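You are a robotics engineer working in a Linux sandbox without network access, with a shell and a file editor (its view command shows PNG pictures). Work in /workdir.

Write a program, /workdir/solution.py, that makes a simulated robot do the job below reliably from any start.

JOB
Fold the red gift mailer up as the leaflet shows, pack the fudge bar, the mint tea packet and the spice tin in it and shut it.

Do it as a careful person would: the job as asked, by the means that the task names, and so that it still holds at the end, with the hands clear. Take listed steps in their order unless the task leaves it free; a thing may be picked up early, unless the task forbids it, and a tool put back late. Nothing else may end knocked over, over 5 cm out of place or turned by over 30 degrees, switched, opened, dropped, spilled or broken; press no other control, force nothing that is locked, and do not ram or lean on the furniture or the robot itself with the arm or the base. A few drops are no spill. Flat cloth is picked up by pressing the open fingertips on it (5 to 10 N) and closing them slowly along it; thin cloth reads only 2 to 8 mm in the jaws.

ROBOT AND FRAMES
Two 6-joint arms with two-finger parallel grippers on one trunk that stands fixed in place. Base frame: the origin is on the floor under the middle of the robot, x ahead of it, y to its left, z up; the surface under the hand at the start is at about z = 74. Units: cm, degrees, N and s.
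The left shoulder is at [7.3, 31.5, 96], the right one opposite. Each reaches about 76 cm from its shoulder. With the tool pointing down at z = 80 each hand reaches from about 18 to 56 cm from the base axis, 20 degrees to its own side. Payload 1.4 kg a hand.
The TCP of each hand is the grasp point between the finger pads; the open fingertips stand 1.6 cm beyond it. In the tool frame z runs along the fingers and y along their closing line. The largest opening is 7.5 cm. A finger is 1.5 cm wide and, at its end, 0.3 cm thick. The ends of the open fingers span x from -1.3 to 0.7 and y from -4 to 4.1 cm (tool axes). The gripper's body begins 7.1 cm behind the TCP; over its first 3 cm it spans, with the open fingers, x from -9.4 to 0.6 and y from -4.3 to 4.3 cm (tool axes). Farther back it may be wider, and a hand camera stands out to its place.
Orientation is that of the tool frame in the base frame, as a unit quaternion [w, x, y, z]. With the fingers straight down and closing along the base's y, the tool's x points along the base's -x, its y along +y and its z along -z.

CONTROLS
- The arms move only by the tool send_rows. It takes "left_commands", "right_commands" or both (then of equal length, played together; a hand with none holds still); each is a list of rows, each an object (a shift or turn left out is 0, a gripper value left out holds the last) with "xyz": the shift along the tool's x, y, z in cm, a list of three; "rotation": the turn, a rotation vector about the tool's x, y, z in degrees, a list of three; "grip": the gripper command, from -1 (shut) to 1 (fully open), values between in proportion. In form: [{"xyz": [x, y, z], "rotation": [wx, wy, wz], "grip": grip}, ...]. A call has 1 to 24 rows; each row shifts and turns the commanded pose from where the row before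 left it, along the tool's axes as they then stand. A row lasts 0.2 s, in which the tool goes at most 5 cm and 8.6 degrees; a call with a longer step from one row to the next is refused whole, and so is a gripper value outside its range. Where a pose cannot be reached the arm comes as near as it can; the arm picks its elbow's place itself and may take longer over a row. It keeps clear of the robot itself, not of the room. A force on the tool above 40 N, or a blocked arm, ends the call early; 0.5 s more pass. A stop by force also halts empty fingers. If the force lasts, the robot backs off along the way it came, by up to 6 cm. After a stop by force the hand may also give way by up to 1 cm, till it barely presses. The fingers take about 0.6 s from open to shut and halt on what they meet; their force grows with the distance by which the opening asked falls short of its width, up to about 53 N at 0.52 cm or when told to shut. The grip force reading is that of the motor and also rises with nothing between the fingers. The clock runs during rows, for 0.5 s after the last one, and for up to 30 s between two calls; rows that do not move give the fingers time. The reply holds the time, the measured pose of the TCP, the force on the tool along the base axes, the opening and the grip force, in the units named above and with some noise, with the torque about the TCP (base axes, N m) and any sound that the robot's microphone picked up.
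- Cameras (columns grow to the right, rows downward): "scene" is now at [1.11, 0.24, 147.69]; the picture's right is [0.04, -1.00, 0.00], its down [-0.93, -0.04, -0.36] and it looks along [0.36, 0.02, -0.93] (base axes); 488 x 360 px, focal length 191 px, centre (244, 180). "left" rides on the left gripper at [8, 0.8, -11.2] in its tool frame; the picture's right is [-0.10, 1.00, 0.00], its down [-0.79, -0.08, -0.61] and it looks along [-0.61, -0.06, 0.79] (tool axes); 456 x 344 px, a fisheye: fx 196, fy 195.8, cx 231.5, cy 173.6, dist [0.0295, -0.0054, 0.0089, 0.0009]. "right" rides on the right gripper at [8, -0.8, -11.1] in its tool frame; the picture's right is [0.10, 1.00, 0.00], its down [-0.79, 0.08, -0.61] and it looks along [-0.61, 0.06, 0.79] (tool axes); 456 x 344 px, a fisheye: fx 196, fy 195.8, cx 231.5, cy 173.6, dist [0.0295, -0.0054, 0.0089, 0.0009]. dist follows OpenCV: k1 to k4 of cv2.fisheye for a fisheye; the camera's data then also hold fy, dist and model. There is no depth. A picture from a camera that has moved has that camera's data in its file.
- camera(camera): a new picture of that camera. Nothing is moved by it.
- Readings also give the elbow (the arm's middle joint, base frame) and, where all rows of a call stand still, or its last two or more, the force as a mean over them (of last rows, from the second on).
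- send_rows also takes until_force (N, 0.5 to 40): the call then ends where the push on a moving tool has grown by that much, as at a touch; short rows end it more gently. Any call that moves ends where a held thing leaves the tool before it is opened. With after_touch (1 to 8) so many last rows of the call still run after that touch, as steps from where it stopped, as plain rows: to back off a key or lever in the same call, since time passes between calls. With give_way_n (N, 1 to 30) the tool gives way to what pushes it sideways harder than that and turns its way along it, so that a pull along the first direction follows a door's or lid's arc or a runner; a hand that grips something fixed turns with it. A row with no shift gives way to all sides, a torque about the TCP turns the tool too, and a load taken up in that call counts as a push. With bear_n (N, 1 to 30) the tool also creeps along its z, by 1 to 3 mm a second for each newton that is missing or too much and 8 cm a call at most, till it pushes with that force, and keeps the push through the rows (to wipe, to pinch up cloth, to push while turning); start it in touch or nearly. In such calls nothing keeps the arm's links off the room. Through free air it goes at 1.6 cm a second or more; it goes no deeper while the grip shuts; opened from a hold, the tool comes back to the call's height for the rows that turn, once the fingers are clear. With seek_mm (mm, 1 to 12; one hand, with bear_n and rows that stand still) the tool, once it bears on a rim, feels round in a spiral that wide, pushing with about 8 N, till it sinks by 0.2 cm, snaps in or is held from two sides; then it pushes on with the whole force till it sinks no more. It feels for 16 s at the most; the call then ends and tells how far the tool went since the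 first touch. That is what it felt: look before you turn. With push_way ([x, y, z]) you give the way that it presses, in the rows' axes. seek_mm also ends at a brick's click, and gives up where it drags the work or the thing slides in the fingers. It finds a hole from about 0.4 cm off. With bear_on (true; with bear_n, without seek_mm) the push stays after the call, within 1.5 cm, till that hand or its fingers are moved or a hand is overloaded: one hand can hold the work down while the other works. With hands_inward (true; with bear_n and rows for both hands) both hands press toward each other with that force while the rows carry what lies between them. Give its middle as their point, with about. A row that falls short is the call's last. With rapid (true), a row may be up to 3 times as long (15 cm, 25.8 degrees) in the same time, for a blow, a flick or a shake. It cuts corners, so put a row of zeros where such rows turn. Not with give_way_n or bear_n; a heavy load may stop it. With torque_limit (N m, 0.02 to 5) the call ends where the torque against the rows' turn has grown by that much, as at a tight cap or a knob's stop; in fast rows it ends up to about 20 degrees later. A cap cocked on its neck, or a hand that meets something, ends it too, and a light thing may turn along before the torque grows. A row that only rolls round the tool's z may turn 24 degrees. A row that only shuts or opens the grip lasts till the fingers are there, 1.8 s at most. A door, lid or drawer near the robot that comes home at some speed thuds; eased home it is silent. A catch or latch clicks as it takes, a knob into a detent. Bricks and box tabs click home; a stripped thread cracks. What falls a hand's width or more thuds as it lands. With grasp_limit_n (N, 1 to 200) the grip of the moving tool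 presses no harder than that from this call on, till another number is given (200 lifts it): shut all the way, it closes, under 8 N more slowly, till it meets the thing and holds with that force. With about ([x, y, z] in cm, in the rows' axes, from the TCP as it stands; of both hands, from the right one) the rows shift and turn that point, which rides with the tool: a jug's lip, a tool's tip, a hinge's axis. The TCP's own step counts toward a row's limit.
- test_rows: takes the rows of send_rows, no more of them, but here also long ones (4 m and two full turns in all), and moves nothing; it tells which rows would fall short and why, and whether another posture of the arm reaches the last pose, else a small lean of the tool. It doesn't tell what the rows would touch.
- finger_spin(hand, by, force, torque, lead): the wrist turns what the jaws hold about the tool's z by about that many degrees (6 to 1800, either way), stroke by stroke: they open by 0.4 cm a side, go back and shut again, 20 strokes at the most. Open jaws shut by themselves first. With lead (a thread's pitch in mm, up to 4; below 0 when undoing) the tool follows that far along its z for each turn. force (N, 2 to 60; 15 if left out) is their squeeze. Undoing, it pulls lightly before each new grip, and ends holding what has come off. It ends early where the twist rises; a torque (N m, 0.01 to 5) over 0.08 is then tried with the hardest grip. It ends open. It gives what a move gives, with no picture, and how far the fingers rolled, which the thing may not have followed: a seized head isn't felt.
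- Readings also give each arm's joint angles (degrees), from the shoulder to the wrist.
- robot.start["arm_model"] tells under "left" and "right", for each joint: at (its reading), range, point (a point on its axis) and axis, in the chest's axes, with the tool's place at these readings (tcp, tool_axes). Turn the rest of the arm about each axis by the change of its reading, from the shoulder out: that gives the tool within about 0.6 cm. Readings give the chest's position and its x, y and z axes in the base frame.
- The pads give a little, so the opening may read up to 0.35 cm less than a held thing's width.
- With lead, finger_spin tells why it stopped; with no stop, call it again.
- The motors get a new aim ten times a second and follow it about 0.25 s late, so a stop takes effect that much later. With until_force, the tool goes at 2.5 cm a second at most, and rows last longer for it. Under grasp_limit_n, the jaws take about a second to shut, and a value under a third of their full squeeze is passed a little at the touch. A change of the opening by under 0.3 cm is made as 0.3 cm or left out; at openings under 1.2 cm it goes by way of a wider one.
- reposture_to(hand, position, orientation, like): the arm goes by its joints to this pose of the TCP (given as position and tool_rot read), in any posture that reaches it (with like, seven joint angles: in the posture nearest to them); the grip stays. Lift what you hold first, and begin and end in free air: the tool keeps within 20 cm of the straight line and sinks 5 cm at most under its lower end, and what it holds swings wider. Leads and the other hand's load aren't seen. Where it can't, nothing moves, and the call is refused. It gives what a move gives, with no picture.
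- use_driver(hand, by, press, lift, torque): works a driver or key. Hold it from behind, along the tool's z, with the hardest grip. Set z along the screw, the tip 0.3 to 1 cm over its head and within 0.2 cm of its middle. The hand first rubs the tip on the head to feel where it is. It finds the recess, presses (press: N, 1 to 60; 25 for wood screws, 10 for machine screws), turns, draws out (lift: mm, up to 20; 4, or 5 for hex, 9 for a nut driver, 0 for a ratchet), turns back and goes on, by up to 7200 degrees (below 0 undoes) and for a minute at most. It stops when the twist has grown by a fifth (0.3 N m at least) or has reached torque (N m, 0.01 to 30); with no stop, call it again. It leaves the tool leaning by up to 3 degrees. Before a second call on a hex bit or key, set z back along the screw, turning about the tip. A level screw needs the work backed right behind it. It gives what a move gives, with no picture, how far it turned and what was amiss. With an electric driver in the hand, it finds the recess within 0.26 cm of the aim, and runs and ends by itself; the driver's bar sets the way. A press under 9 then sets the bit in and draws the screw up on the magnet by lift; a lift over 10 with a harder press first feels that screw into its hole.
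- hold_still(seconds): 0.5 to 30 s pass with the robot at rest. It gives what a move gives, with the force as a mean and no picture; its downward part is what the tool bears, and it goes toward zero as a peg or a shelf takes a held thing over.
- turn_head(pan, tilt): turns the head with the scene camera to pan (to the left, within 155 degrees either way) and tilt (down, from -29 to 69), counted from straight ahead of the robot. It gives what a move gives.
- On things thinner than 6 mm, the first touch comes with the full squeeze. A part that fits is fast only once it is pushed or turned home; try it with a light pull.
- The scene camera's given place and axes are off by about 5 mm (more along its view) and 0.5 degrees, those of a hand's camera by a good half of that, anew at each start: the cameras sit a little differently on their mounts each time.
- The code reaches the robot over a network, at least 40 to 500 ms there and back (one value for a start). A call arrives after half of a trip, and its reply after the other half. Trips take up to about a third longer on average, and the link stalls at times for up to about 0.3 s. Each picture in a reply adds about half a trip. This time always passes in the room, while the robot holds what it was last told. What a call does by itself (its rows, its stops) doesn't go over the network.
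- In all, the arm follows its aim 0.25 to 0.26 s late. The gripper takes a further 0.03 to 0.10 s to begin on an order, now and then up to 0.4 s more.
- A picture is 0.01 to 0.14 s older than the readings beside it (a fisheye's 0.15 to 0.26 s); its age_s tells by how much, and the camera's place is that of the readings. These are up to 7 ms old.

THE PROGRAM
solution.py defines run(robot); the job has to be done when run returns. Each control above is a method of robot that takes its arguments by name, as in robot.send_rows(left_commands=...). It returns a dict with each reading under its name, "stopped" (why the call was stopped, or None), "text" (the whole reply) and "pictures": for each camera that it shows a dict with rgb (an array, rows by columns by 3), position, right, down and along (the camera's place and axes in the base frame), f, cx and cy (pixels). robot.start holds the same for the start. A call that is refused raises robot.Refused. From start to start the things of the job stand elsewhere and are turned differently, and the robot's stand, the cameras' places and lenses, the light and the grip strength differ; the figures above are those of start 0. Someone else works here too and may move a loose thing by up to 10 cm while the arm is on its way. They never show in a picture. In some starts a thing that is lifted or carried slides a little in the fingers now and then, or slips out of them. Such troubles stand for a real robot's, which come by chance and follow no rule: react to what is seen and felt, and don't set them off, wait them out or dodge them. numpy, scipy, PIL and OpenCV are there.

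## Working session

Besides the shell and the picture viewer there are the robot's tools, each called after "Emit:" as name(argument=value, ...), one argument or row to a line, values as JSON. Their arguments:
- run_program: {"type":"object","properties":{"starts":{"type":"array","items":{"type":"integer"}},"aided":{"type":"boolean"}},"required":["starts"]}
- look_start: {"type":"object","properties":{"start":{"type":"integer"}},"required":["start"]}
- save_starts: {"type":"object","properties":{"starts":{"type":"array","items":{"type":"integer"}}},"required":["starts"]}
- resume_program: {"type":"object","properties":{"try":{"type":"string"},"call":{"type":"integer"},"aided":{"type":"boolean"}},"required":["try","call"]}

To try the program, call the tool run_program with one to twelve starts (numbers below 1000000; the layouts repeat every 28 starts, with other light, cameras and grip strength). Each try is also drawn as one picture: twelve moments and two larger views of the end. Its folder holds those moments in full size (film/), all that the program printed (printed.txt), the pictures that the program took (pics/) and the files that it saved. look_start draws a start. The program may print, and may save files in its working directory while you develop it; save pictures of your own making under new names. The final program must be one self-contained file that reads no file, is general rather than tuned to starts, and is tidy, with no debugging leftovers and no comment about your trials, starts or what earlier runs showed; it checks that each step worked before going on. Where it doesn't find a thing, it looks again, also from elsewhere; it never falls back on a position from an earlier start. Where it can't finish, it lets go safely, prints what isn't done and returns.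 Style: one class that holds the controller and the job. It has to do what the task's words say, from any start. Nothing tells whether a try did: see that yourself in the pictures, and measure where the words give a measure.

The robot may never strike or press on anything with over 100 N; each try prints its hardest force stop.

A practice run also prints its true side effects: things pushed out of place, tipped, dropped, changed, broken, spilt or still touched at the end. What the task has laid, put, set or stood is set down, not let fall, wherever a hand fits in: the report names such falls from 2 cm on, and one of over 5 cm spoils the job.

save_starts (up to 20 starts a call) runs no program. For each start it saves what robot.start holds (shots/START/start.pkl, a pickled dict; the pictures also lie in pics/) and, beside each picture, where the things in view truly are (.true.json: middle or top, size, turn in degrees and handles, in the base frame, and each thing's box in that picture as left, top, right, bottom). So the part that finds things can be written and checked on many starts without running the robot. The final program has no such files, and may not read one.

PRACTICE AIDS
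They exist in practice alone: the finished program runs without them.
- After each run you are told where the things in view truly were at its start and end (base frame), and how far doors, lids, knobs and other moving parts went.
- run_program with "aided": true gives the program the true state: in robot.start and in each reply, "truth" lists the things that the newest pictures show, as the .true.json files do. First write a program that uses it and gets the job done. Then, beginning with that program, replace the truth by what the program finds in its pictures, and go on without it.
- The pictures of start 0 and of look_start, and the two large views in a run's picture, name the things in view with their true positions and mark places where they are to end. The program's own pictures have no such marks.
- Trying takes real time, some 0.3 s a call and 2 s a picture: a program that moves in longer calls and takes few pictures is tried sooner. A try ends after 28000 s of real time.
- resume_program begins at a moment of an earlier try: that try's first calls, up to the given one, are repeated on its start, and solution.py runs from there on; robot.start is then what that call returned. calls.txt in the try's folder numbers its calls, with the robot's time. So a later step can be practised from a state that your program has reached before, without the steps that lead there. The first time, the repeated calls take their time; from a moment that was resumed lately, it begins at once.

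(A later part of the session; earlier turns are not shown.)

Emit:
run_program(
  starts=[34,53,32,33,37,38,39,40,43,44,47,52],
  aided=true,
)

```text
start 34: the program ran to its end; ended at 1322 s after 645 calls; force stops 1, the hardest at 40 N; side effects: none; picture: runs/100_start34/film.png
truly, at the start (base frame, cm): red gift mailer middle [48.0, -14.6, 74.1], turned -140.0 degrees; fudge bar middle [53.0, 24.5, 74.9], turned 93.0 degrees; red gift mailer inside top [48.2, -14.9, 74.3], turned -140.0 degrees; mint tea packet middle [70.3, 13.3, 74.9], turned 30.0 degrees; spice tin middle [41.9, -40.2, 74.9], turned 91.0 degrees; red gift mailer right front ear middle [33.3, -15.0, 74.1], turned to -0.0 degrees (shut 90.0, open 0.0); red gift mailer right wall top middle [35.0, -25.5, 74.1], turned to 0.0 degrees (shut 90.0, open 0.0); red gift mailer right outer wall middle [38.1, -23.0, 74.1], turned to -0.0 degrees (shut 90.0, open 0.0); red gift mailer right inner wall middle [32.0, -28.1, 74.1], turned to 0.0 degrees (shut 90.0, open 0.0); red gift mailer front wall middle [42.0, -7.5, 74.1], turned to 0.0 degrees (shut 90.0, open 0.0); red gift mailer right back ear middle [45.1, -29.0, 74.1], turned to 0.0 degrees (shut 90.0, open 0.0); red gift mailer back wall middle [54.0, -21.7, 74.1], turned to -0.0 degrees (shut 90.0, open 0.0); red gift mailer left front ear middle [50.8, -0.1, 74.1], turned to -0.0 degrees (shut 90.0, open 0.0); red gift mailer right lid wing middle [51.6, -35.7, 74.1], turned to 0.0 degrees (shut 90.0, open 0.0); red gift mailer left outer wall middle [57.9, -6.1, 74.1], turned to -0.0 degrees (shut 90.0, open 0.0); red gift mailer lid middle [59.9, -28.6, 74.1], turned to -0.0 degrees (shut 90.0, open 0.0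)
truly, at the end (base frame, cm): red gift mailer middle [40.0, 0.4, 74.1], turned -89.0 degrees; red gift mailer right wall top middle [40.1, -8.6, 81.5], turned to 80.3 degrees (shut 90.0, open 0.0); red gift mailer left wall top middle [39.9, 9.4, 81.5], turned to 80.2 degrees (shut 90.0, open 0.0); red gift mailer right outer wall middle [40.1, -9.0, 77.8], turned to 89.7 degrees (shut 90.0, open 0.0); red gift mailer right inner wall middle [40.1, -8.3, 78.0], turned to 99.1 degrees (shut 90.0, open 0.0); red gift mailer left outer wall middle [39.9, 9.7, 77.8], turned to 89.7 degrees (shut 90.0, open 0.0); red gift mailer right lid wing middle [40.3, -7.3, 78.6], turned to 100.8 degrees (shut 90.0, open 0.0); red gift mailer left inner wall middle [39.9, 9.0, 78.0], turned to 99.1 degrees (shut 90.0, open 0.0); red gift mailer left lid wing middle [40.1, 8.3, 78.5], turned to 96.4 degrees (shut 90.0, open 0.0)
truly, parts that move: red gift mailer right front ear turns from 90 (shut) to 0 (open) degrees: -0 at the start, -8.2 to 158 on the way, 89.5 at the end; red gift mailer right wall top turns from 90 (shut) to 0 (open) degrees: 0 at the start, -0.1 to 98.5 on the way, 80.3 at the end; red gift mailer right outer wall turns from 90 (shut) to 0 (open) degrees: -0 at the start, -0 to 90.4 on the way, 89.7 at the end; red gift mailer right inner wall turns from 90 (shut) to 0 (open) degrees: 0 at the start, 0 to 111.4 on the way, 99.1 at the end; red gift mailer front wall turns from 90 (shut) to 0 (open) degrees: 0 at the start, -0.1 to 139.1 on the way, 89.4 at the end; red gift mailer right back ear turns from 90 (shut) to 0 (open) degrees: 0 at the start, -72.9 to 154 on the way, 89.5 at the end; red gift mailer back wall turns from 90 (shut) to 0 (open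) degrees: -0 at the start, -0 to 160.8 on the way, 90.9 at the end; red gift mailer left front ear turns from 90 (shut) to 0 (open) degrees: -0 at the start, -8.2 to 157.3 on the way, 89.5 at the end

start 53: the program ran to its end; ended at 1049 s after 578 calls; force stops 0; side effects: none; picture: runs/100_start53/film.png
truly, at the start (base frame, cm): red gift mailer middle [40.1, 8.9, 74.1], turned -83.0 degrees; fudge bar middle [74.4, 42.0, 74.9], turned -56.0 degrees; red gift mailer inside top [40.5, 8.9, 74.3], turned -83.0 degrees; mint tea packet middle [51.4, 32.5, 74.9], turned 89.0 degrees; spice tin middle [37.9, -23.2, 74.9], turned 86.0 degrees; red gift mailer right front ear middle [32.4, -3.6, 74.1], turned to -0.0 degrees (shut 90.0, open 0.0); red gift mailer front wall middle [30.9, 7.8, 74.1], turned to -0.0 degrees (shut 90.0, open 0.0); red gift mailer right outer wall middle [41.6, -4.0, 74.1], turned to -0.0 degrees (shut 90.0, open 0.0); red gift mailer right wall top middle [42.1, -8.0, 74.1], turned to 0.0 degrees (shut 90.0, open 0.0); red gift mailer right inner wall middle [42.6, -11.9, 74.1], turned to 0.0 degrees (shut 90.0, open 0.0); red gift mailer left front ear middle [29.7, 19.3, 74.1], turned to -0.0 degrees (shut 90.0, open 0.0); red gift mailer right back ear middle [50.6, -1.5, 74.1], turned to 0.0 degrees (shut 90.0, open 0.0); red gift mailer back wall middle [49.4, 9.9, 74.1], turned to -0.0 degrees (shut 90.0, open 0.0); red gift mailer left outer wall middle [38.6, 21.8, 74.1], turned to -0.0 degrees (shut 90.0, open 0.0); red gift mailer left wall top middle [38.2, 25.7, 74.1], turned to 0.0 degrees (shut 90.0, open 0.0); red gift mailer left inner wall middle [37.7, 29.6, 74.1], turned to 0.0 degrees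 (shut 90.0, open 0.0)
truly, at the end (base frame, cm): red gift mailer middle [38.9, -1.8, 74.1], turned -91.0 degrees; red gift mailer right wall top middle [38.7, -10.8, 81.5], turned to 80.6 degrees (shut 90.0, open 0.0); red gift mailer left wall top middle [39.1, 7.2, 81.5], turned to 80.1 degrees (shut 90.0, open 0.0); red gift mailer right outer wall middle [38.7, -11.2, 77.8], turned to 89.7 degrees (shut 90.0, open 0.0); red gift mailer left outer wall middle [39.1, 7.5, 77.8], turned to 89.7 degrees (shut 90.0, open 0.0); red gift mailer right inner wall middle [38.7, -10.5, 78.0], turned to 98.7 degrees (shut 90.0, open 0.0); red gift mailer left inner wall middle [39.1, 6.8, 78.0], turned to 99.2 degrees (shut 90.0, open 0.0); red gift mailer right lid wing middle [38.9, -9.7, 78.5], turned to 97.7 degrees (shut 90.0, open 0.0); red gift mailer left lid wing middle [39.3, 5.9, 78.5], turned to 99.5 degrees (shut 90.0, open 0.0)
truly, parts that move: red gift mailer right front ear turns from 90 (shut) to 0 (open) degrees: -0 at the start, -8.6 to 150.4 on the way, 89.5 at the end; red gift mailer front wall turns from 90 (shut) to 0 (open) degrees: -0 at the start, -0 to 139.3 on the way, 89.4 at the end; red gift mailer right outer wall turns from 90 (shut) to 0 (open) degrees: -0 at the start, -0 to 90.4 on the way, 89.7 at the end; red gift mailer right wall top turns from 90 (shut) to 0 (open) degrees: 0 at the start, -1 to 98.1 on the way, 80.6 at the end; red gift mailer right inner wall turns from 90 (shut) to 0 (open) degrees: 0 at the start, -0.8 to 110.8 on the way, 98.7 at the end; red gift mailer left front ear turns from 90 (shut) to 0 (open) degrees: -0 at the start, -8.6 to 157.6 on the way, 89.5 at the end; red gift mailer right back ear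 turns from 90 (shut) to 0 (open) degrees: 0 at the start, -75 to 150.5 on the way, 89.5 at the end; red gift mailer back wall turns from 90 (shut) to 0 (open) degrees: -0 at the start, -0 to 161.4 on the way, 91 at the end

start 32: the program ran to its end; ended at 1339 s after 629 calls; force stops 0; side effects: none; picture: runs/100_start32/film.png
truly, at the start (base frame, cm): red gift mailer middle [42.1, 13.7, 74.1], turned -111.0 degrees; fudge bar middle [53.1, 40.7, 74.9], turned -31.0 degrees; red gift mailer inside top [42.5, 13.6, 74.3], turned -111.0 degrees; mint tea packet middle [67.7, 33.7, 74.9], turned -96.0 degrees; spice tin middle [45.9, -17.2, 74.9], turned 94.0 degrees; red gift mailer left front ear middle [37.7, 27.8, 74.1], turned to -0.0 degrees (shut 90.0, open 0.0); red gift mailer right inner wall middle [34.6, -5.8, 74.1], turned to 0.0 degrees (shut 90.0, open 0.0); red gift mailer right front ear middle [29.5, 6.3, 74.1], turned to -0.0 degrees (shut 90.0, open 0.0); red gift mailer right wall top middle [36.0, -2.1, 74.1], turned to 0.0 degrees (shut 90.0, open 0.0); red gift mailer front wall middle [33.5, 17.1, 74.1], turned to -0.0 degrees (shut 90.0, open 0.0); red gift mailer right outer wall middle [37.5, 1.6, 74.1], turned to -0.0 degrees (shut 90.0, open 0.0); red gift mailer left outer wall middle [46.8, 25.8, 74.1], turned to -0.0 degrees (shut 90.0, open 0.0); red gift mailer left wall top middle [48.3, 29.6, 74.1], turned to 0.0 degrees (shut 90.0, open 0.0); red gift mailer left inner wall middle [49.7, 33.2, 74.1], turned to 0.0 degrees (shut 90.0, open 0.0); red gift mailer right back ear middle [46.5, -0.3, 74.1], turned to 0.0 degrees (shut 90.0, open 0.0); red gift mailer left back ear middle [54.8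, 21.2, 74.1], turned to 0.0 degrees (shut 90.0, open 0.0)
truly, at the end (base frame, cm): red gift mailer middle [41.7, -2.0, 74.1], turned -91.0 degrees; red gift mailer right wall top middle [41.6, -11.0, 81.5], turned to 80.5 degrees (shut 90.0, open 0.0); red gift mailer right outer wall middle [41.5, -11.3, 77.8], turned to 89.7 degrees (shut 90.0, open 0.0); red gift mailer left wall top middle [41.9, 7.0, 81.5], turned to 80.8 degrees (shut 90.0, open 0.0); red gift mailer right inner wall middle [41.6, -10.6, 78.0], turned to 98.9 degrees (shut 90.0, open 0.0); red gift mailer right lid wing middle [41.8, -9.7, 78.6], turned to 101.0 degrees (shut 90.0, open 0.0); red gift mailer left outer wall middle [41.9, 7.4, 77.8], turned to 89.7 degrees (shut 90.0, open 0.0); red gift mailer left inner wall middle [41.9, 6.7, 78.0], turned to 98.6 degrees (shut 90.0, open 0.0); red gift mailer left lid wing middle [42.1, 5.7, 78.6], turned to 101.2 degrees (shut 90.0, open 0.0)
truly, parts that move: red gift mailer left front ear turns from 90 (shut) to 0 (open) degrees: -0 at the start, -9.7 to 157.4 on the way, 89.5 at the end; red gift mailer right inner wall turns from 90 (shut) to 0 (open) degrees: 0 at the start, 0 to 111.2 on the way, 98.9 at the end; red gift mailer right front ear turns from 90 (shut) to 0 (open) degrees: -0 at the start, -9.7 to 155.8 on the way, 89.5 at the end; red gift mailer right wall top turns from 90 (shut) to 0 (open) degrees: 0 at the start, 0 to 97.9 on the way, 80.5 at the end; red gift mailer front wall turns from 90 (shut) to 0 (open) degrees: -0 at the start, -0.1 to 139.8 on the way, 89.4 at the end; red gift mailer right outer wall turns from 90 (shut) to 0 (open) degrees: -0 at the start, -0 to 90.4 on the way, 89.7 at the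 end; red gift mailer left outer wall turns from 90 (shut) to 0 (open) degrees: -0 at the start, -1.6 to 90.6 on the way, 89.7 at the end; red gift mailer left wall top turns from 90 (shut) to 0 (open) degrees: 0 at the start, -0.3 to 97.7 on the way, 80.8 at the end

start 33: the program ran to its end; ended at 1070 s after 607 calls; force stops 0; side effects: none; picture: runs/100_start33/film.png
truly, at the start (base frame, cm): red gift mailer middle [42.3, -3.7, 74.1], turned -69.0 degrees; fudge bar middle [47.4, 34.4, 74.9], turned -78.0 degrees; red gift mailer inside top [42.7, -3.5, 74.3], turned -69.0 degrees; mint tea packet middle [53.6, 23.7, 74.9], turned -162.0 degrees; spice tin middle [46.4, -38.4, 74.9], turned -138.0 degrees; red gift mailer left inner wall middle [35.0, 15.9, 74.1], turned to 0.0 degrees (shut 90.0, open 0.0); red gift mailer right front ear middle [37.8, -17.7, 74.1], turned to -0.0 degrees (shut 90.0, open 0.0); red gift mailer left wall top middle [36.3, 12.2, 74.1], turned to 0.0 degrees (shut 90.0, open 0.0); red gift mailer left outer wall middle [37.7, 8.5, 74.1], turned to -0.0 degrees (shut 90.0, open 0.0); red gift mailer front wall middle [33.6, -6.9, 74.1], turned to -0.0 degrees (shut 90.0, open 0.0); red gift mailer right outer wall middle [46.9, -15.8, 74.1], turned to -0.0 degrees (shut 90.0, open 0.0); red gift mailer left back ear middle [46.8, 10.3, 74.1], turned to 0.0 degrees (shut 90.0, open 0.0); red gift mailer right wall top middle [48.3, -19.6, 74.1], turned to 0.0 degrees (shut 90.0, open 0.0); red gift mailer left front ear middle [29.7, 3.9, 74.1], turned to -0.0 degrees (shut 90.0, open 0.0); red gift mailer right inner wall middle [49.6, -23.2, 74.1], turned to 0.0 degrees (shut 90.0, open 0.0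); red gift mailer left lid wing middle [55.7, 13.0, 74.1], turned to 0.0 degrees (shut 90.0, open 0.0)
truly, at the end (base frame, cm): red gift mailer middle [38.4, -17.4, 74.1], turned -89.0 degrees; fudge bar middle [38.9, -14.6, 75.2], turned 10.0 degrees; red gift mailer inside top [38.8, -17.4, 74.3], turned -89.0 degrees; mint tea packet middle [39.6, -20.2, 75.2], turned -176.0 degrees; spice tin middle [40.9, -17.1, 77.0], turned -99.0 degrees; red gift mailer right lid wing middle [40.4, -25.9, 86.0], turned to 83.2 degrees (shut 90.0, open 0.0); red gift mailer right wall top middle [38.7, -26.4, 81.5], turned to 80.2 degrees (shut 90.0, open 0.0); red gift mailer right outer wall middle [38.7, -26.8, 77.8], turned to 89.7 degrees (shut 90.0, open 0.0); red gift mailer right inner wall middle [38.7, -26.1, 78.0], turned to 99.2 degrees (shut 90.0, open 0.0); red gift mailer tuck flap middle [38.1, -17.4, 92.6], turned to 65.7 degrees (shut 90.0, open 0.0); red gift mailer front wall middle [32.8, -17.6, 77.8], turned to 90.5 degrees (shut 90.0, open 0.0); red gift mailer lid middle [42.8, -17.3, 86.8], turned to 15.6 degrees (shut 90.0, open 0.0); red gift mailer back wall middle [44.1, -17.3, 77.8], turned to 89.2 degrees (shut 90.0, open 0.0); red gift mailer left lid wing middle [40.0, -9.6, 86.0], turned to 98.0 degrees (shut 90.0, open 0.0); red gift mailer left wall top middle [38.2, -8.4, 81.5], turned to 80.9 degrees (shut 90.0, open 0.0); red gift mailer left inner wall middle [38.2, -8.8, 78.0], turned to 98.5 degrees (shut 90.0, open 0.0)
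truly, parts that move: red gift mailer left inner wall turns from 90 (shut) to 0 (open) degrees: 0 at the start, 0 to 107.6 on the way, 98.5 at the end; red gift mailer right front ear turns from 90 (shut) to 0 (open) degrees: -0 at the start, -7 to 157.4 on the way, 89.5 at the end; red gift mailer left wall top turns from 90 (shut) to 0 (open) degrees: 0 at the start, -0.1 to 98.3 on the way, 80.9 at the end; red gift mailer left outer wall turns from 90 (shut) to 0 (open) degrees: -0 at the start, -0 to 90.4 on the way, 89.7 at the end; red gift mailer front wall turns from 90 (shut) to 0 (open) degrees: -0 at the start, -0 to 138.5 on the way, 90.5 at the end; red gift mailer right outer wall turns from 90 (shut) to 0 (open) degrees: -0 at the start, -1.6 to 90.5 on the way, 89.7 at the end; red gift mailer left back ear turns from 90 (shut) to 0 (open) degrees: 0 at the start, -75.8 to 157.4 on the way, 89.5 at the end; red gift mailer right wall top turns from 90 (shut) to 0 (open) degrees: 0 at the start, -1.3 to 93.3 on the way, 80.2 at the end

start 37: the program ran to its end; ended at 972 s after 563 calls; force stops 0; side effects: none; picture: runs/100_start37/film.png
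truly, at the start (base frame, cm): red gift mailer middle [44.6, -9.6, 74.1], turned -86.0 degrees; fudge bar middle [38.5, 28.9, 74.9], turned -105.0 degrees; red gift mailer inside top [45.0, -9.6, 74.3], turned -86.0 degrees; mint tea packet middle [47.4, 33.6, 74.9], turned 167.0 degrees; spice tin middle [42.6, -42.5, 74.9], turned 147.0 degrees; red gift mailer left inner wall middle [43.1, 11.2, 74.1], turned to 0.0 degrees (shut 90.0, open 0.0); red gift mailer left front ear middle [34.6, 1.3, 74.1], turned to -0.0 degrees (shut 90.0, open 0.0); red gift mailer left wall top middle [43.4, 7.3, 74.1], turned to 0.0 degrees (shut 90.0, open 0.0); red gift mailer left outer wall middle [43.7, 3.4, 74.1], turned to -0.0 degrees (shut 90.0, open 0.0); red gift mailer front wall middle [35.3, -10.2, 74.1], turned to 0.0 degrees (shut 90.0, open 0.0); red gift mailer right front ear middle [36.2, -21.7, 74.1], turned to -0.0 degrees (shut 90.0, open 0.0); red gift mailer left back ear middle [52.9, 2.5, 74.1], turned to 0.0 degrees (shut 90.0, open 0.0); red gift mailer right outer wall middle [45.5, -22.6, 74.1], turned to -0.0 degrees (shut 90.0, open 0.0); red gift mailer right wall top middle [45.7, -26.6, 74.1], turned to 0.0 degrees (shut 90.0, open 0.0); red gift mailer right inner wall middle [46.0, -30.5, 74.1], turned to 0.0 degrees (shut 90.0, open 0.0); red gift mailer back wall middle [53.9, -9.0, 74.1], turned to -0.0 degrees (shut 90.0, open 0.0)
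truly, at the end (base frame, cm): red gift mailer middle [35.9, -18.5, 74.1], turned -91.0 degrees; fudge bar middle [35.2, -15.3, 75.2], turned -177.0 degrees; red gift mailer inside top [36.3, -18.5, 74.3], turned -91.0 degrees; mint tea packet middle [35.5, -20.8, 75.2], turned 175.0 degrees; spice tin middle [38.1, -17.2, 77.0], turned 166.0 degrees; red gift mailer right lid wing middle [38.2, -26.8, 86.6], turned to 89.7 degrees (shut 90.0, open 0.0); red gift mailer right wall top middle [35.8, -27.5, 81.5], turned to 82.1 degrees (shut 90.0, open 0.0); red gift mailer right outer wall middle [35.8, -27.9, 77.8], turned to 89.7 degrees (shut 90.0, open 0.0); red gift mailer right inner wall middle [35.8, -27.2, 78.0], turned to 97.3 degrees (shut 90.0, open 0.0); red gift mailer tuck flap middle [37.3, -18.5, 93.1], turned to 71.2 degrees (shut 90.0, open 0.0); red gift mailer front wall middle [30.3, -18.5, 77.8], turned to 90.5 degrees (shut 90.0, open 0.0); red gift mailer lid middle [41.0, -18.6, 86.9], turned to 5.6 degrees (shut 90.0, open 0.0); red gift mailer back wall middle [41.6, -18.6, 77.8], turned to 90.0 degrees (shut 90.0, open 0.0); red gift mailer left lid wing middle [38.5, -10.8, 86.6], turned to 98.6 degrees (shut 90.0, open 0.0); red gift mailer left wall top middle [36.0, -9.5, 81.5], turned to 80.6 degrees (shut 90.0, open 0.0); red gift mailer left inner wall middle [36.0, -9.9, 78.0], turned to 98.7 degrees (shut 90.0, open 0.0)
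truly, parts that move: red gift mailer left inner wall turns from 90 (shut) to 0 (open) degrees: 0 at the start, -0.8 to 111.3 on the way, 98.7 at the end; red gift mailer left front ear turns from 90 (shut) to 0 (open) degrees: -0 at the start, -11.4 to 153.8 on the way, 89.5 at the end; red gift mailer left wall top turns from 90 (shut) to 0 (open) degrees: 0 at the start, -0.9 to 97.9 on the way, 80.6 at the end; red gift mailer left outer wall turns from 90 (shut) to 0 (open) degrees: -0 at the start, -1.8 to 90.5 on the way, 89.7 at the end; red gift mailer front wall turns from 90 (shut) to 0 (open) degrees: 0 at the start, 0 to 140.7 on the way, 90.5 at the end; red gift mailer right front ear turns from 90 (shut) to 0 (open) degrees: -0 at the start, -11.4 to 158.1 on the way, 89.6 at the end; red gift mailer left back ear turns from 90 (shut) to 0 (open) degrees: 0 at the start, -52.4 to 156.6 on the way, 89.5 at the end; red gift mailer right outer wall turns from 90 (shut) to 0 (open) degrees: -0 at the start, -0 to 90.4 on the way, 89.7 at the end

start 38: the program ran to its end; ended at 1054 s after 603 calls; force stops 0; side effects: none; picture: runs/100_start38/film.png
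truly, at the start (base frame, cm): red gift mailer middle [48.2, 1.4, 74.1], turned -3.0 degrees; fudge bar middle [48.0, 46.8, 74.9], turned -93.0 degrees; red gift mailer inside top [48.2, 1.8, 74.3], turned -3.0 degrees; mint tea packet middle [30.1, 43.9, 74.9], turned -156.0 degrees; spice tin middle [48.5, -20.3, 74.9], turned 95.0 degrees; red gift mailer left lid wing middle [38.2, 20.3, 74.1], turned to 0.0 degrees (shut 90.0, open 0.0); red gift mailer left back ear middle [37.1, 11.2, 74.1], turned to 0.0 degrees (shut 90.0, open 0.0); red gift mailer lid middle [49.1, 19.9, 74.1], turned to -0.0 degrees (shut 90.0, open 0.0); red gift mailer tuck flap middle [49.5, 28.6, 74.1], turned to -0.0 degrees (shut 90.0, open 0.0); red gift mailer left wall top middle [31.2, 2.3, 74.1], turned to 0.0 degrees (shut 90.0, open 0.0); red gift mailer left inner wall middle [27.3, 2.5, 74.1], turned to 0.0 degrees (shut 90.0, open 0.0); red gift mailer back wall middle [48.6, 10.7, 74.1], turned to -0.0 degrees (shut 90.0, open 0.0); red gift mailer left outer wall middle [35.2, 2.1, 74.1], turned to -0.0 degrees (shut 90.0, open 0.0); red gift mailer right lid wing middle [60.0, 19.3, 74.1], turned to 0.0 degrees (shut 90.0, open 0.0); red gift mailer left front ear middle [36.2, -7.1, 74.1], turned to -0.0 degrees (shut 90.0, open 0.0); red gift mailer right back ear middle [60.1, 10.0, 74.1], turned to 0.0 degrees (shut 90.0, open 0.0)
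truly, at the end (base frame, cm): red gift mailer middle [37.9, 0.5, 74.1], turned -89.0 degrees; red gift mailer right wall top middle [38.1, -8.5, 81.5], turned to 81.0 degrees (shut 90.0, open 0.0); red gift mailer left wall top middle [37.8, 9.5, 81.5], turned to 81.3 degrees (shut 90.0, open 0.0); red gift mailer right outer wall middle [38.1, -8.9, 77.8], turned to 89.7 degrees (shut 90.0, open 0.0); red gift mailer right inner wall middle [38.1, -8.2, 78.0], turned to 98.3 degrees (shut 90.0, open 0.0); red gift mailer left outer wall middle [37.8, 9.8, 77.8], turned to 89.7 degrees (shut 90.0, open 0.0); red gift mailer right lid wing middle [38.3, -7.2, 78.6], turned to 100.6 degrees (shut 90.0, open 0.0); red gift mailer left inner wall middle [37.8, 9.1, 78.0], turned to 98.1 degrees (shut 90.0, open 0.0); red gift mailer left lid wing middle [38.0, 8.3, 78.5], turned to 98.1 degrees (shut 90.0, open 0.0)
truly, parts that move: red gift mailer left lid wing turns from 90 (shut) to 0 (open) degrees: 0 at the start, -24.7 to 168.1 on the way, 98.1 at the end; red gift mailer left back ear turns from 90 (shut) to 0 (open) degrees: 0 at the start, -77.2 to 149 on the way, 89.5 at the end; red gift mailer lid turns from 90 (shut) to 0 (open) degrees: -0 at the start, -48.1 to 91.5 on the way, 91.5 at the end; red gift mailer tuck flap turns from 90 (shut) to 0 (open) degrees: -0 at the start, -0 to 121.8 on the way, 88.2 at the end; red gift mailer left wall top turns from 90 (shut) to 0 (open) degrees: 0 at the start, -1.1 to 97.8 on the way, 81.3 at the end; red gift mailer left inner wall turns from 90 (shut) to 0 (open) degrees: 0 at the start, 0 to 108.3 on the way, 98.1 at the end; red gift mailer back wall turns from 90 (shut) to 0 (open) degrees: -0 at the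 start, -0 to 162.1 on the way, 90.9 at the end; red gift mailer left outer wall turns from 90 (shut) to 0 (open) degrees: -0 at the start, -0 to 90.4 on the way, 89.7 at the end

start 39: the program ran to its end; ended at 1031 s after 589 calls; force stops 0; side effects: none; picture: runs/100_start39/film.png
truly, at the start (base frame, cm): red gift mailer middle [42.5, -6.0, 74.1], turned -52.0 degrees; fudge bar middle [44.5, 17.1, 74.9], turned -98.0 degrees; red gift mailer inside top [42.8, -5.7, 74.3], turned -52.0 degrees; mint tea packet middle [63.1, 32.0, 74.9], turned -51.0 degrees; spice tin middle [42.5, -30.5, 74.9], turned -80.0 degrees; red gift mailer left inner wall middle [29.6, 10.6, 74.1], turned to 0.0 degrees (shut 90.0, open 0.0); red gift mailer front wall middle [35.1, -11.6, 74.1], turned to 0.0 degrees (shut 90.0, open 0.0); red gift mailer left wall top middle [32.0, 7.5, 74.1], turned to 0.0 degrees (shut 90.0, open 0.0); red gift mailer left back ear middle [42.6, 8.8, 74.1], turned to 0.0 degrees (shut 90.0, open 0.0); red gift mailer left front ear middle [28.2, -2.5, 74.1], turned to -0.0 degrees (shut 90.0, open 0.0); red gift mailer left outer wall middle [34.5, 4.3, 74.1], turned to -0.0 degrees (shut 90.0, open 0.0); red gift mailer left lid wing middle [50.3, 13.9, 74.1], turned to 0.0 degrees (shut 90.0, open 0.0); red gift mailer right front ear middle [42.3, -20.7, 74.1], turned to -0.0 degrees (shut 90.0, open 0.0); red gift mailer right outer wall middle [50.4, -16.2, 74.1], turned to -0.0 degrees (shut 90.0, open 0.0); red gift mailer back wall middle [49.8, -0.2, 74.1], turned to -0.0 degrees (shut 90.0, open 0.0); red gift mailer right wall top middle [52.9, -19.4, 74.1], turned to 0.0 degrees (shut 90.0, open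 0.0)
truly, at the end (base frame, cm): red gift mailer middle [38.4, 7.8, 74.1], turned -87.0 degrees; red gift mailer inside top [38.8, 7.9, 74.3], turned -87.0 degrees; red gift mailer left wall top middle [37.9, 16.9, 81.5], turned to 80.4 degrees (shut 90.0, open 0.0); red gift mailer left outer wall middle [37.9, 17.2, 77.8], turned to 89.7 degrees (shut 90.0, open 0.0); red gift mailer left inner wall middle [37.9, 16.5, 78.0], turned to 99.0 degrees (shut 90.0, open 0.0); red gift mailer left lid wing middle [38.1, 15.7, 78.5], turned to 97.6 degrees (shut 90.0, open 0.0); red gift mailer lid middle [38.4, 7.8, 81.2], turned to 91.5 degrees (shut 90.0, open 0.0); red gift mailer front wall middle [32.7, 7.5, 77.8], turned to 89.4 degrees (shut 90.0, open 0.0); red gift mailer tuck flap middle [33.0, 7.6, 77.7], turned to 88.2 degrees (shut 90.0, open 0.0); red gift mailer back wall middle [43.9, 8.2, 77.8], turned to 90.9 degrees (shut 90.0, open 0.0)
truly, parts that move: red gift mailer left inner wall turns from 90 (shut) to 0 (open) degrees: 0 at the start, -0.9 to 110.8 on the way, 99 at the end; red gift mailer front wall turns from 90 (shut) to 0 (open) degrees: 0 at the start, 0 to 139.6 on the way, 89.4 at the end; red gift mailer left wall top turns from 90 (shut) to 0 (open) degrees: 0 at the start, -1.1 to 98 on the way, 80.4 at the end; red gift mailer left back ear turns from 90 (shut) to 0 (open) degrees: 0 at the start, -56.6 to 152.2 on the way, 89.5 at the end; red gift mailer left front ear turns from 90 (shut) to 0 (open) degrees: -0 at the start, -9.3 to 157.5 on the way, 89.5 at the end; red gift mailer left outer wall turns from 90 (shut) to 0 (open) degrees: -0 at the start, -1.6 to 90.5 on the way, 89.7 at the end; red gift mailer left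 lid wing turns from 90 (shut) to 0 (open) degrees: 0 at the start, 0 to 167.5 on the way, 97.6 at the end; red gift mailer right front ear turns from 90 (shut) to 0 (open) degrees: -0 at the start, -9.3 to 160.2 on the way, 89.5 at the end

start 40: the program ran to its end; ended at 1040 s after 582 calls; force stops 0; side effects: none; picture: runs/100_start40/film.png
truly, at the start (base frame, cm): red gift mailer middle [42.2, 1.8, 74.1], turned -96.0 degrees; fudge bar middle [56.1, 19.9, 74.9], turned 15.0 degrees; red gift mailer inside top [42.6, 1.8, 74.3], turned -96.0 degrees; mint tea packet middle [46.1, 33.8, 74.9], turned 78.0 degrees; spice tin middle [44.4, -36.0, 74.9], turned -123.0 degrees; red gift mailer right front ear middle [31.9, -8.7, 74.1], turned to -0.0 degrees (shut 90.0, open 0.0); red gift mailer left inner wall middle [44.4, 22.6, 74.1], turned to 0.0 degrees (shut 90.0, open 0.0); red gift mailer left wall top middle [44.0, 18.7, 74.1], turned to 0.0 degrees (shut 90.0, open 0.0); red gift mailer left front ear middle [34.3, 14.2, 74.1], turned to -0.0 degrees (shut 90.0, open 0.0); red gift mailer left outer wall middle [43.6, 14.7, 74.1], turned to -0.0 degrees (shut 90.0, open 0.0); red gift mailer right wall top middle [40.5, -15.1, 74.1], turned to 0.0 degrees (shut 90.0, open 0.0); red gift mailer right outer wall middle [40.9, -11.1, 74.1], turned to -0.0 degrees (shut 90.0, open 0.0); red gift mailer right inner wall middle [40.1, -19.0, 74.1], turned to 0.0 degrees (shut 90.0, open 0.0); red gift mailer front wall middle [33.0, 2.8, 74.1], turned to -0.0 degrees (shut 90.0, open 0.0); red gift mailer left back ear middle [52.5, 12.3, 74.1], turned to 0.0 degrees (shut 90.0, open 0.0); red gift mailer right back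 ear middle [50.1, -10.6, 74.1], turned to 0.0 degrees (shut 90.0, open 0.0)
truly, at the end (base frame, cm): red gift mailer middle [40.9, -0.8, 74.1], turned -86.0 degrees; red gift mailer right wall top middle [41.5, -9.8, 81.5], turned to 80.6 degrees (shut 90.0, open 0.0); red gift mailer left wall top middle [40.4, 8.2, 81.5], turned to 80.7 degrees (shut 90.0, open 0.0); red gift mailer right outer wall middle [41.5, -10.1, 77.8], turned to 89.7 degrees (shut 90.0, open 0.0); red gift mailer left outer wall middle [40.3, 8.6, 77.8], turned to 89.7 degrees (shut 90.0, open 0.0); red gift mailer right inner wall middle [41.5, -9.4, 78.0], turned to 98.7 degrees (shut 90.0, open 0.0); red gift mailer left inner wall middle [40.4, 7.9, 78.0], turned to 98.6 degrees (shut 90.0, open 0.0); red gift mailer right lid wing middle [41.6, -8.4, 78.6], turned to 100.6 degrees (shut 90.0, open 0.0); red gift mailer left lid wing middle [40.6, 7.0, 78.6], turned to 99.7 degrees (shut 90.0, open 0.0)
truly, parts that move: red gift mailer right front ear turns from 90 (shut) to 0 (open) degrees: -0 at the start, -9.6 to 159.4 on the way, 89.5 at the end; red gift mailer left inner wall turns from 90 (shut) to 0 (open) degrees: 0 at the start, 0 to 110.2 on the way, 98.6 at the end; red gift mailer left wall top turns from 90 (shut) to 0 (open) degrees: 0 at the start, -0.1 to 99.1 on the way, 80.7 at the end; red gift mailer left front ear turns from 90 (shut) to 0 (open) degrees: -0 at the start, -9.6 to 161.5 on the way, 89.5 at the end; red gift mailer left outer wall turns from 90 (shut) to 0 (open) degrees: -0 at the start, -0 to 90.4 on the way, 89.7 at the end; red gift mailer right wall top turns from 90 (shut) to 0 (open) degrees: 0 at the start, -0.3 to 97.8 on the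 way, 80.6 at the end; red gift mailer right outer wall turns from 90 (shut) to 0 (open) degrees: -0 at the start, -1.5 to 90.4 on the way, 89.7 at the end; red gift mailer right inner wall turns from 90 (shut) to 0 (open) degrees: 0 at the start, -0.2 to 107.4 on the way, 98.7 at the end

start 43: the program ran to its end; ended at 1191 s after 598 calls; force stops 0; side effects: none; picture: runs/100_start43/film.png
truly, at the start (base frame, cm): red gift mailer middle [46.0, -11.8, 74.1], turned -16.0 degrees; fudge bar middle [48.9, 29.1, 74.9], turned 6.0 degrees; red gift mailer inside top [46.1, -11.4, 74.3], turned -16.0 degrees; mint tea packet middle [29.6, 7.9, 74.9], turned -122.0 degrees; spice tin middle [40.5, -31.5, 74.9], turned 31.0 degrees; red gift mailer left lid wing middle [40.8, 8.9, 74.1], turned to 0.0 degrees (shut 90.0, open 0.0); red gift mailer left back ear middle [37.6, 0.2, 74.1], turned to 0.0 degrees (shut 90.0, open 0.0); red gift mailer left inner wall middle [26.0, -5.9, 74.1], turned to 0.0 degrees (shut 90.0, open 0.0); red gift mailer left wall top middle [29.7, -7.0, 74.1], turned to 0.0 degrees (shut 90.0, open 0.0); red gift mailer left front ear middle [32.4, -17.3, 74.1], turned to -0.0 degrees (shut 90.0, open 0.0); red gift mailer left outer wall middle [33.6, -8.1, 74.1], turned to -0.0 degrees (shut 90.0, open 0.0); red gift mailer lid middle [51.2, 5.9, 74.1], turned to -0.0 degrees (shut 90.0, open 0.0); red gift mailer back wall middle [48.7, -2.9, 74.1], turned to -0.0 degrees (shut 90.0, open 0.0); red gift mailer front wall middle [43.4, -20.7, 74.1], turned to 0.0 degrees (shut 90.0, open 0.0); red gift mailer tuck flap middle [53.7, 14.3, 74.1], turned to -0.0 degrees (shut 90.0, open 0.0); red gift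 mailer right front ear middle [54.5, -23.8, 74.1], turned to -0.0 degrees (shut 90.0, open 0.0)
truly, at the end (base frame, cm): red gift mailer middle [39.0, -15.8, 74.1], turned -84.0 degrees; fudge bar middle [39.9, -12.4, 75.2], turned 6.0 degrees; red gift mailer inside top [39.4, -15.8, 74.3], turned -84.0 degrees; mint tea packet middle [41.3, -18.7, 75.2], turned -174.0 degrees; spice tin middle [41.5, -13.1, 77.0], turned 31.0 degrees; red gift mailer right lid wing middle [41.0, -23.8, 85.5], turned to 90.8 degrees (shut 90.0, open 0.0); red gift mailer right wall top middle [39.9, -24.8, 81.5], turned to 80.1 degrees (shut 90.0, open 0.0); red gift mailer right outer wall middle [39.9, -25.1, 77.8], turned to 89.7 degrees (shut 90.0, open 0.0); red gift mailer right inner wall middle [39.9, -24.4, 78.0], turned to 99.3 degrees (shut 90.0, open 0.0); red gift mailer tuck flap middle [37.5, -16.0, 92.2], turned to 58.6 degrees (shut 90.0, open 0.0); red gift mailer front wall middle [33.4, -16.4, 77.8], turned to 90.4 degrees (shut 90.0, open 0.0); red gift mailer lid middle [42.7, -15.5, 86.6], turned to 22.6 degrees (shut 90.0, open 0.0); red gift mailer back wall middle [44.7, -15.3, 77.8], turned to 89.2 degrees (shut 90.0, open 0.0); red gift mailer left lid wing middle [39.5, -8.0, 85.5], turned to 99.5 degrees (shut 90.0, open 0.0); red gift mailer left wall top middle [38.1, -6.8, 81.5], turned to 81.7 degrees (shut 90.0, open 0.0); red gift mailer left inner wall middle [38.2, -7.2, 78.0], turned to 97.7 degrees (shut 90.0, open 0.0)
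truly, parts that move: red gift mailer left lid wing turns from 90 (shut) to 0 (open) degrees: 0 at the start, -25.8 to 170.2 on the way, 99.5 at the end; red gift mailer left back ear turns from 90 (shut) to 0 (open) degrees: 0 at the start, -76.1 to 151.2 on the way, 89.5 at the end; red gift mailer left inner wall turns from 90 (shut) to 0 (open) degrees: 0 at the start, -0.1 to 104.8 on the way, 97.7 at the end; red gift mailer left wall top turns from 90 (shut) to 0 (open) degrees: 0 at the start, -0.1 to 97.8 on the way, 81.7 at the end; red gift mailer left front ear turns from 90 (shut) to 0 (open) degrees: -0 at the start, -6.3 to 159.4 on the way, 89.5 at the end; red gift mailer left outer wall turns from 90 (shut) to 0 (open) degrees: -0 at the start, -0 to 90.4 on the way, 89.7 at the end; red gift mailer lid turns from 90 (shut) to 0 (open) degrees: -0 at the start, -47.2 to 51.4 on the way, 22.6 at the end; red gift mailer back wall turns from 90 (shut) to 0 (open) degrees: -0 at the start, -0 to 161.7 on the way, 89.2 at the end

start 44: the program ran to its end; ended at 1019 s after 592 calls; force stops 0; side effects: none; picture: runs/100_start44/film.png
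truly, at the start (base frame, cm): red gift mailer middle [37.8, 9.6, 74.1], turned -97.0 degrees; fudge bar middle [30.8, 50.4, 74.9], turned -177.0 degrees; red gift mailer inside top [38.2, 9.5, 74.3], turned -97.0 degrees; mint tea packet middle [35.8, 40.0, 74.9], turned -134.0 degrees; spice tin middle [39.6, -28.1, 74.9], turned 44.0 degrees; red gift mailer right front ear middle [27.3, -0.7, 74.1], turned to -0.0 degrees (shut 90.0, open 0.0); red gift mailer left inner wall middle [40.3, 30.3, 74.1], turned to 0.0 degrees (shut 90.0, open 0.0); red gift mailer left wall top middle [39.9, 26.4, 74.1], turned to 0.0 degrees (shut 90.0, open 0.0); red gift mailer right outer wall middle [36.2, -3.3, 74.1], turned to -0.0 degrees (shut 90.0, open 0.0); red gift mailer left outer wall middle [39.4, 22.5, 74.1], turned to -0.0 degrees (shut 90.0, open 0.0); red gift mailer left front ear middle [30.1, 22.1, 74.1], turned to -0.0 degrees (shut 90.0, open 0.0); red gift mailer right wall top middle [35.7, -7.3, 74.1], turned to 0.0 degrees (shut 90.0, open 0.0); red gift mailer front wall middle [28.6, 10.7, 74.1], turned to 0.0 degrees (shut 90.0, open 0.0); red gift mailer right inner wall middle [35.2, -11.2, 74.1], turned to 0.0 degrees (shut 90.0, open 0.0); red gift mailer left back ear middle [48.3, 19.9, 74.1], turned to 0.0 degrees (shut 90.0, open 0.0); red gift mailer right back ear middle [45.5, -3.0, 74.1], turned to 0.0 degrees (shut 90.0, open 0.0)
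truly, at the end (base frame, cm): red gift mailer middle [39.6, -15.4, 74.1], turned -90.0 degrees; fudge bar middle [40.4, -13.4, 75.2], turned -176.0 degrees; red gift mailer inside top [40.0, -15.4, 74.3], turned -90.0 degrees; mint tea packet middle [41.2, -19.0, 75.2], turned 180.0 degrees; spice tin middle [42.3, -15.1, 77.0], turned 50.0 degrees; red gift mailer right lid wing middle [41.9, -24.1, 86.5], turned to 79.1 degrees (shut 90.0, open 0.0); red gift mailer right wall top middle [39.6, -24.4, 81.5], turned to 80.9 degrees (shut 90.0, open 0.0); red gift mailer right outer wall middle [39.6, -24.7, 77.8], turned to 89.7 degrees (shut 90.0, open 0.0); red gift mailer right inner wall middle [39.6, -24.0, 78.0], turned to 98.5 degrees (shut 90.0, open 0.0); red gift mailer tuck flap middle [40.6, -15.4, 92.9], turned to 71.6 degrees (shut 90.0, open 0.0); red gift mailer front wall middle [34.0, -15.4, 77.8], turned to 90.5 degrees (shut 90.0, open 0.0); red gift mailer lid middle [44.6, -15.4, 86.9], turned to 8.3 degrees (shut 90.0, open 0.0); red gift mailer back wall middle [45.3, -15.4, 77.8], turned to 89.7 degrees (shut 90.0, open 0.0); red gift mailer left lid wing middle [41.9, -7.5, 86.5], turned to 96.1 degrees (shut 90.0, open 0.0); red gift mailer left wall top middle [39.7, -6.4, 81.5], turned to 81.7 degrees (shut 90.0, open 0.0); red gift mailer left inner wall middle [39.7, -6.8, 78.0], turned to 97.7 degrees (shut 90.0, open 0.0)
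truly, parts that move: red gift mailer right front ear turns from 90 (shut) to 0 (open) degrees: -0 at the start, -6.3 to 156.9 on the way, 89.5 at the end; red gift mailer left inner wall turns from 90 (shut) to 0 (open) degrees: 0 at the start, -1 to 107.9 on the way, 97.7 at the end; red gift mailer left wall top turns from 90 (shut) to 0 (open) degrees: 0 at the start, -0.9 to 97.9 on the way, 81.7 at the end; red gift mailer right outer wall turns from 90 (shut) to 0 (open) degrees: -0 at the start, -1.5 to 90.5 on the way, 89.7 at the end; red gift mailer left outer wall turns from 90 (shut) to 0 (open) degrees: -0 at the start, -0 to 90.4 on the way, 89.7 at the end; red gift mailer left front ear turns from 90 (shut) to 0 (open) degrees: -0 at the start, -6.3 to 157.6 on the way, 89.6 at the end; red gift mailer right wall top turns from 90 (shut) to 0 (open) degrees: 0 at the start, -0.3 to 98.3 on the way, 80.9 at the end; red gift mailer front wall turns from 90 (shut) to 0 (open) degrees: 0 at the start, 0 to 138.2 on the way, 90.5 at the end

start 47: the program ran to its end; ended at 1124 s after 591 calls; force stops 0; side effects: none; picture: runs/100_start47/film.png
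truly, at the start (base frame, cm): red gift mailer middle [46.7, 1.3, 74.1], turned 160.0 degrees; fudge bar middle [40.2, 31.7, 74.9], turned -108.0 degrees; red gift mailer inside top [46.6, 0.9, 74.3], turned 160.0 degrees; mint tea packet middle [64.6, 36.3, 74.9], turned 26.0 degrees; spice tin middle [50.9, -30.6, 74.9], turned -4.0 degrees; red gift mailer right lid wing middle [30.1, -12.2, 74.1], turned to 0.0 degrees (shut 90.0, open 0.0); red gift mailer right front ear middle [39.0, 13.9, 74.1], turned to -0.0 degrees (shut 90.0, open 0.0); red gift mailer right back ear middle [32.7, -3.3, 74.1], turned to 0.0 degrees (shut 90.0, open 0.0); red gift mailer lid middle [40.3, -16.0, 74.1], turned to -0.0 degrees (shut 90.0, open 0.0); red gift mailer right wall top middle [30.8, 7.2, 74.1], turned to 0.0 degrees (shut 90.0, open 0.0); red gift mailer right outer wall middle [34.5, 5.8, 74.1], turned to -0.0 degrees (shut 90.0, open 0.0); red gift mailer right inner wall middle [27.1, 8.5, 74.1], turned to 0.0 degrees (shut 90.0, open 0.0); red gift mailer back wall middle [43.5, -7.4, 74.1], turned to -0.0 degrees (shut 90.0, open 0.0); red gift mailer tuck flap middle [37.3, -24.2, 74.1], turned to -0.0 degrees (shut 90.0, open 0.0); red gift mailer front wall middle [49.9, 10.0, 74.1], turned to 0.0 degrees (shut 90.0, open 0.0); red gift mailer left lid wing middle [50.6, -19.7, 74.1], turned to 0.0 degrees (shut 90.0, open 0.0)
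truly, at the end (base frame, cm): red gift mailer middle [38.5, -1.0, 74.1], turned -91.0 degrees; red gift mailer right wall top middle [38.4, -10.0, 81.5], turned to 80.4 degrees (shut 90.0, open 0.0); red gift mailer right outer wall middle [38.4, -10.4, 77.8], turned to 89.7 degrees (shut 90.0, open 0.0); red gift mailer right inner wall middle [38.4, -9.7, 78.0], turned to 99.0 degrees (shut 90.0, open 0.0); red gift mailer left wall top middle [38.6, 8.0, 81.5], turned to 80.5 degrees (shut 90.0, open 0.0); red gift mailer right lid wing middle [38.6, -8.7, 78.6], turned to 100.8 degrees (shut 90.0, open 0.0); red gift mailer left outer wall middle [38.6, 8.3, 77.8], turned to 89.7 degrees (shut 90.0, open 0.0); red gift mailer left inner wall middle [38.6, 7.6, 78.0], turned to 98.9 degrees (shut 90.0, open 0.0); red gift mailer left lid wing middle [38.8, 6.7, 78.6], turned to 100.9 degrees (shut 90.0, open 0.0)
truly, parts that move: red gift mailer right lid wing turns from 90 (shut) to 0 (open) degrees: 0 at the start, 0 to 172 on the way, 100.8 at the end; red gift mailer right front ear turns from 90 (shut) to 0 (open) degrees: -0 at the start, -9.6 to 157.9 on the way, 89.5 at the end; red gift mailer right back ear turns from 90 (shut) to 0 (open) degrees: 0 at the start, -41 to 154 on the way, 89.5 at the end; red gift mailer lid turns from 90 (shut) to 0 (open) degrees: -0 at the start, -46.9 to 91.5 on the way, 91.5 at the end; red gift mailer right wall top turns from 90 (shut) to 0 (open) degrees: 0 at the start, -0.3 to 98.1 on the way, 80.4 at the end; red gift mailer right outer wall turns from 90 (shut) to 0 (open) degrees: -0 at the start, -1.4 to 90.4 on the way, 89.7 at the end; red gift mailer right inner wall turns from 90 (shut) to 0 (open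) degrees: 0 at the start, -0.1 to 108.6 on the way, 99 at the end; red gift mailer back wall turns from 90 (shut) to 0 (open) degrees: -0 at the start, -0 to 161.2 on the way, 90.9 at the end

start 52: the program ran to its end; ended at 1308 s after 591 calls; force stops 0; side effects: treat fudge was dropped, not set down; fudge bar was let fall 7 cm into its place; mint tea packet was let fall 3 cm into its place; picture: runs/100_start52/film.png
truly, at the start (base frame, cm): red gift mailer middle [34.5, 10.2, 74.1], turned 138.0 degrees; fudge bar middle [28.2, 31.4, 74.9], turned 73.0 degrees; red gift mailer inside top [34.2, 9.9, 74.3], turned 138.0 degrees; mint tea packet middle [46.9, 28.7, 74.9], turned -53.0 degrees; spice tin middle [29.2, -29.0, 74.9], turned 83.0 degrees; red gift mailer lid middle [22.1, -3.5, 74.1], turned to -0.0 degrees (shut 90.0, open 0.0); red gift mailer back wall middle [28.2, 3.3, 74.1], turned to -0.0 degrees (shut 90.0, open 0.0); red gift mailer right front ear middle [32.1, 24.7, 74.1], turned to -0.0 degrees (shut 90.0, open 0.0); red gift mailer left lid wing middle [30.2, -10.8, 74.1], turned to 0.0 degrees (shut 90.0, open 0.0); red gift mailer left back ear middle [36.8, -4.3, 74.1], turned to 0.0 degrees (shut 90.0, open 0.0); red gift mailer tuck flap middle [16.2, -10.0, 74.1], turned to -0.0 degrees (shut 90.0, open 0.0); red gift mailer front wall middle [40.7, 17.1, 74.1], turned to -0.0 degrees (shut 90.0, open 0.0); red gift mailer right lid wing middle [14.0, 3.9, 74.1], turned to -0.0 degrees (shut 90.0, open 0.0); red gift mailer right outer wall middle [24.8, 18.9, 74.1], turned to -0.0 degrees (shut 90.0, open 0.0); red gift mailer right back ear middle [19.8, 11.1, 74.1], turned to -0.0 degrees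 (shut 90.0, open 0.0); red gift mailer right wall top middle [21.9, 21.6, 74.1], turned to 0.0 degrees (shut 90.0, open 0.0)
truly, at the end (base frame, cm): red gift mailer middle [45.6, -14.3, 74.1], turned -90.0 degrees; fudge bar middle [45.6, -2.3, 74.9], turned -5.0 degrees; red gift mailer inside top [46.0, -14.3, 74.3], turned -90.0 degrees; mint tea packet middle [44.4, 8.1, 74.9], turned -1.0 degrees; spice tin middle [36.0, -42.9, 74.9], turned 0.0 degrees; red gift mailer right wall top middle [45.6, -23.3, 81.5], turned to 80.7 degrees (shut 90.0, open 0.0); red gift mailer right outer wall middle [45.6, -23.7, 77.8], turned to 89.7 degrees (shut 90.0, open 0.0); red gift mailer right inner wall middle [45.6, -23.0, 78.0], turned to 98.6 degrees (shut 90.0, open 0.0); red gift mailer right lid wing middle [53.8, -25.2, 86.3], turned to 0.4 degrees (shut 90.0, open 0.0); red gift mailer front wall middle [40.0, -14.3, 77.8], turned to 90.7 degrees (shut 90.0, open 0.0); red gift mailer tuck flap middle [54.0, -14.3, 93.5], turned to 72.2 degrees (shut 90.0, open 0.0); red gift mailer lid middle [53.8, -14.3, 86.3], turned to -26.7 degrees (shut 90.0, open 0.0); red gift mailer back wall middle [51.3, -14.3, 77.8], turned to 89.6 degrees (shut 90.0, open 0.0); red gift mailer left wall top middle [45.6, -5.3, 81.5], turned to 80.6 degrees (shut 90.0, open 0.0); red gift mailer left inner wall middle [45.6, -5.7, 78.0], turned to 98.7 degrees (shut 90.0, open 0.0)
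truly, parts that move: red gift mailer lid turns from 90 (shut) to 0 (open) degrees: -0 at the start, -50.8 to 24.9 on the way, -26.7 at the end; red gift mailer back wall turns from 90 (shut) to 0 (open) degrees: -0 at the start, -0 to 160.1 on the way, 89.6 at the end; red gift mailer right front ear turns from 90 (shut) to 0 (open) degrees: -0 at the start, -7.9 to 154.9 on the way, 89.5 at the end; red gift mailer left lid wing turns from 90 (shut) to 0 (open) degrees: 0 at the start, -27 to 3.4 on the way, -11 at the end; red gift mailer left back ear turns from 90 (shut) to 0 (open) degrees: 0 at the start, -70.8 to 155 on the way, 89.7 at the end; red gift mailer tuck flap turns from 90 (shut) to 0 (open) degrees: -0 at the start, -0.3 to 123.8 on the way, 72.2 at the end; red gift mailer front wall turns from 90 (shut) to 0 (open) degrees: -0 at the start, -0 to 138.9 on the way, 90.7 at the end; red gift mailer right lid wing turns from 90 (shut) to 0 (open) degrees: -0 at the start, -0 to 6.2 on the way, 0.4 at the end
```

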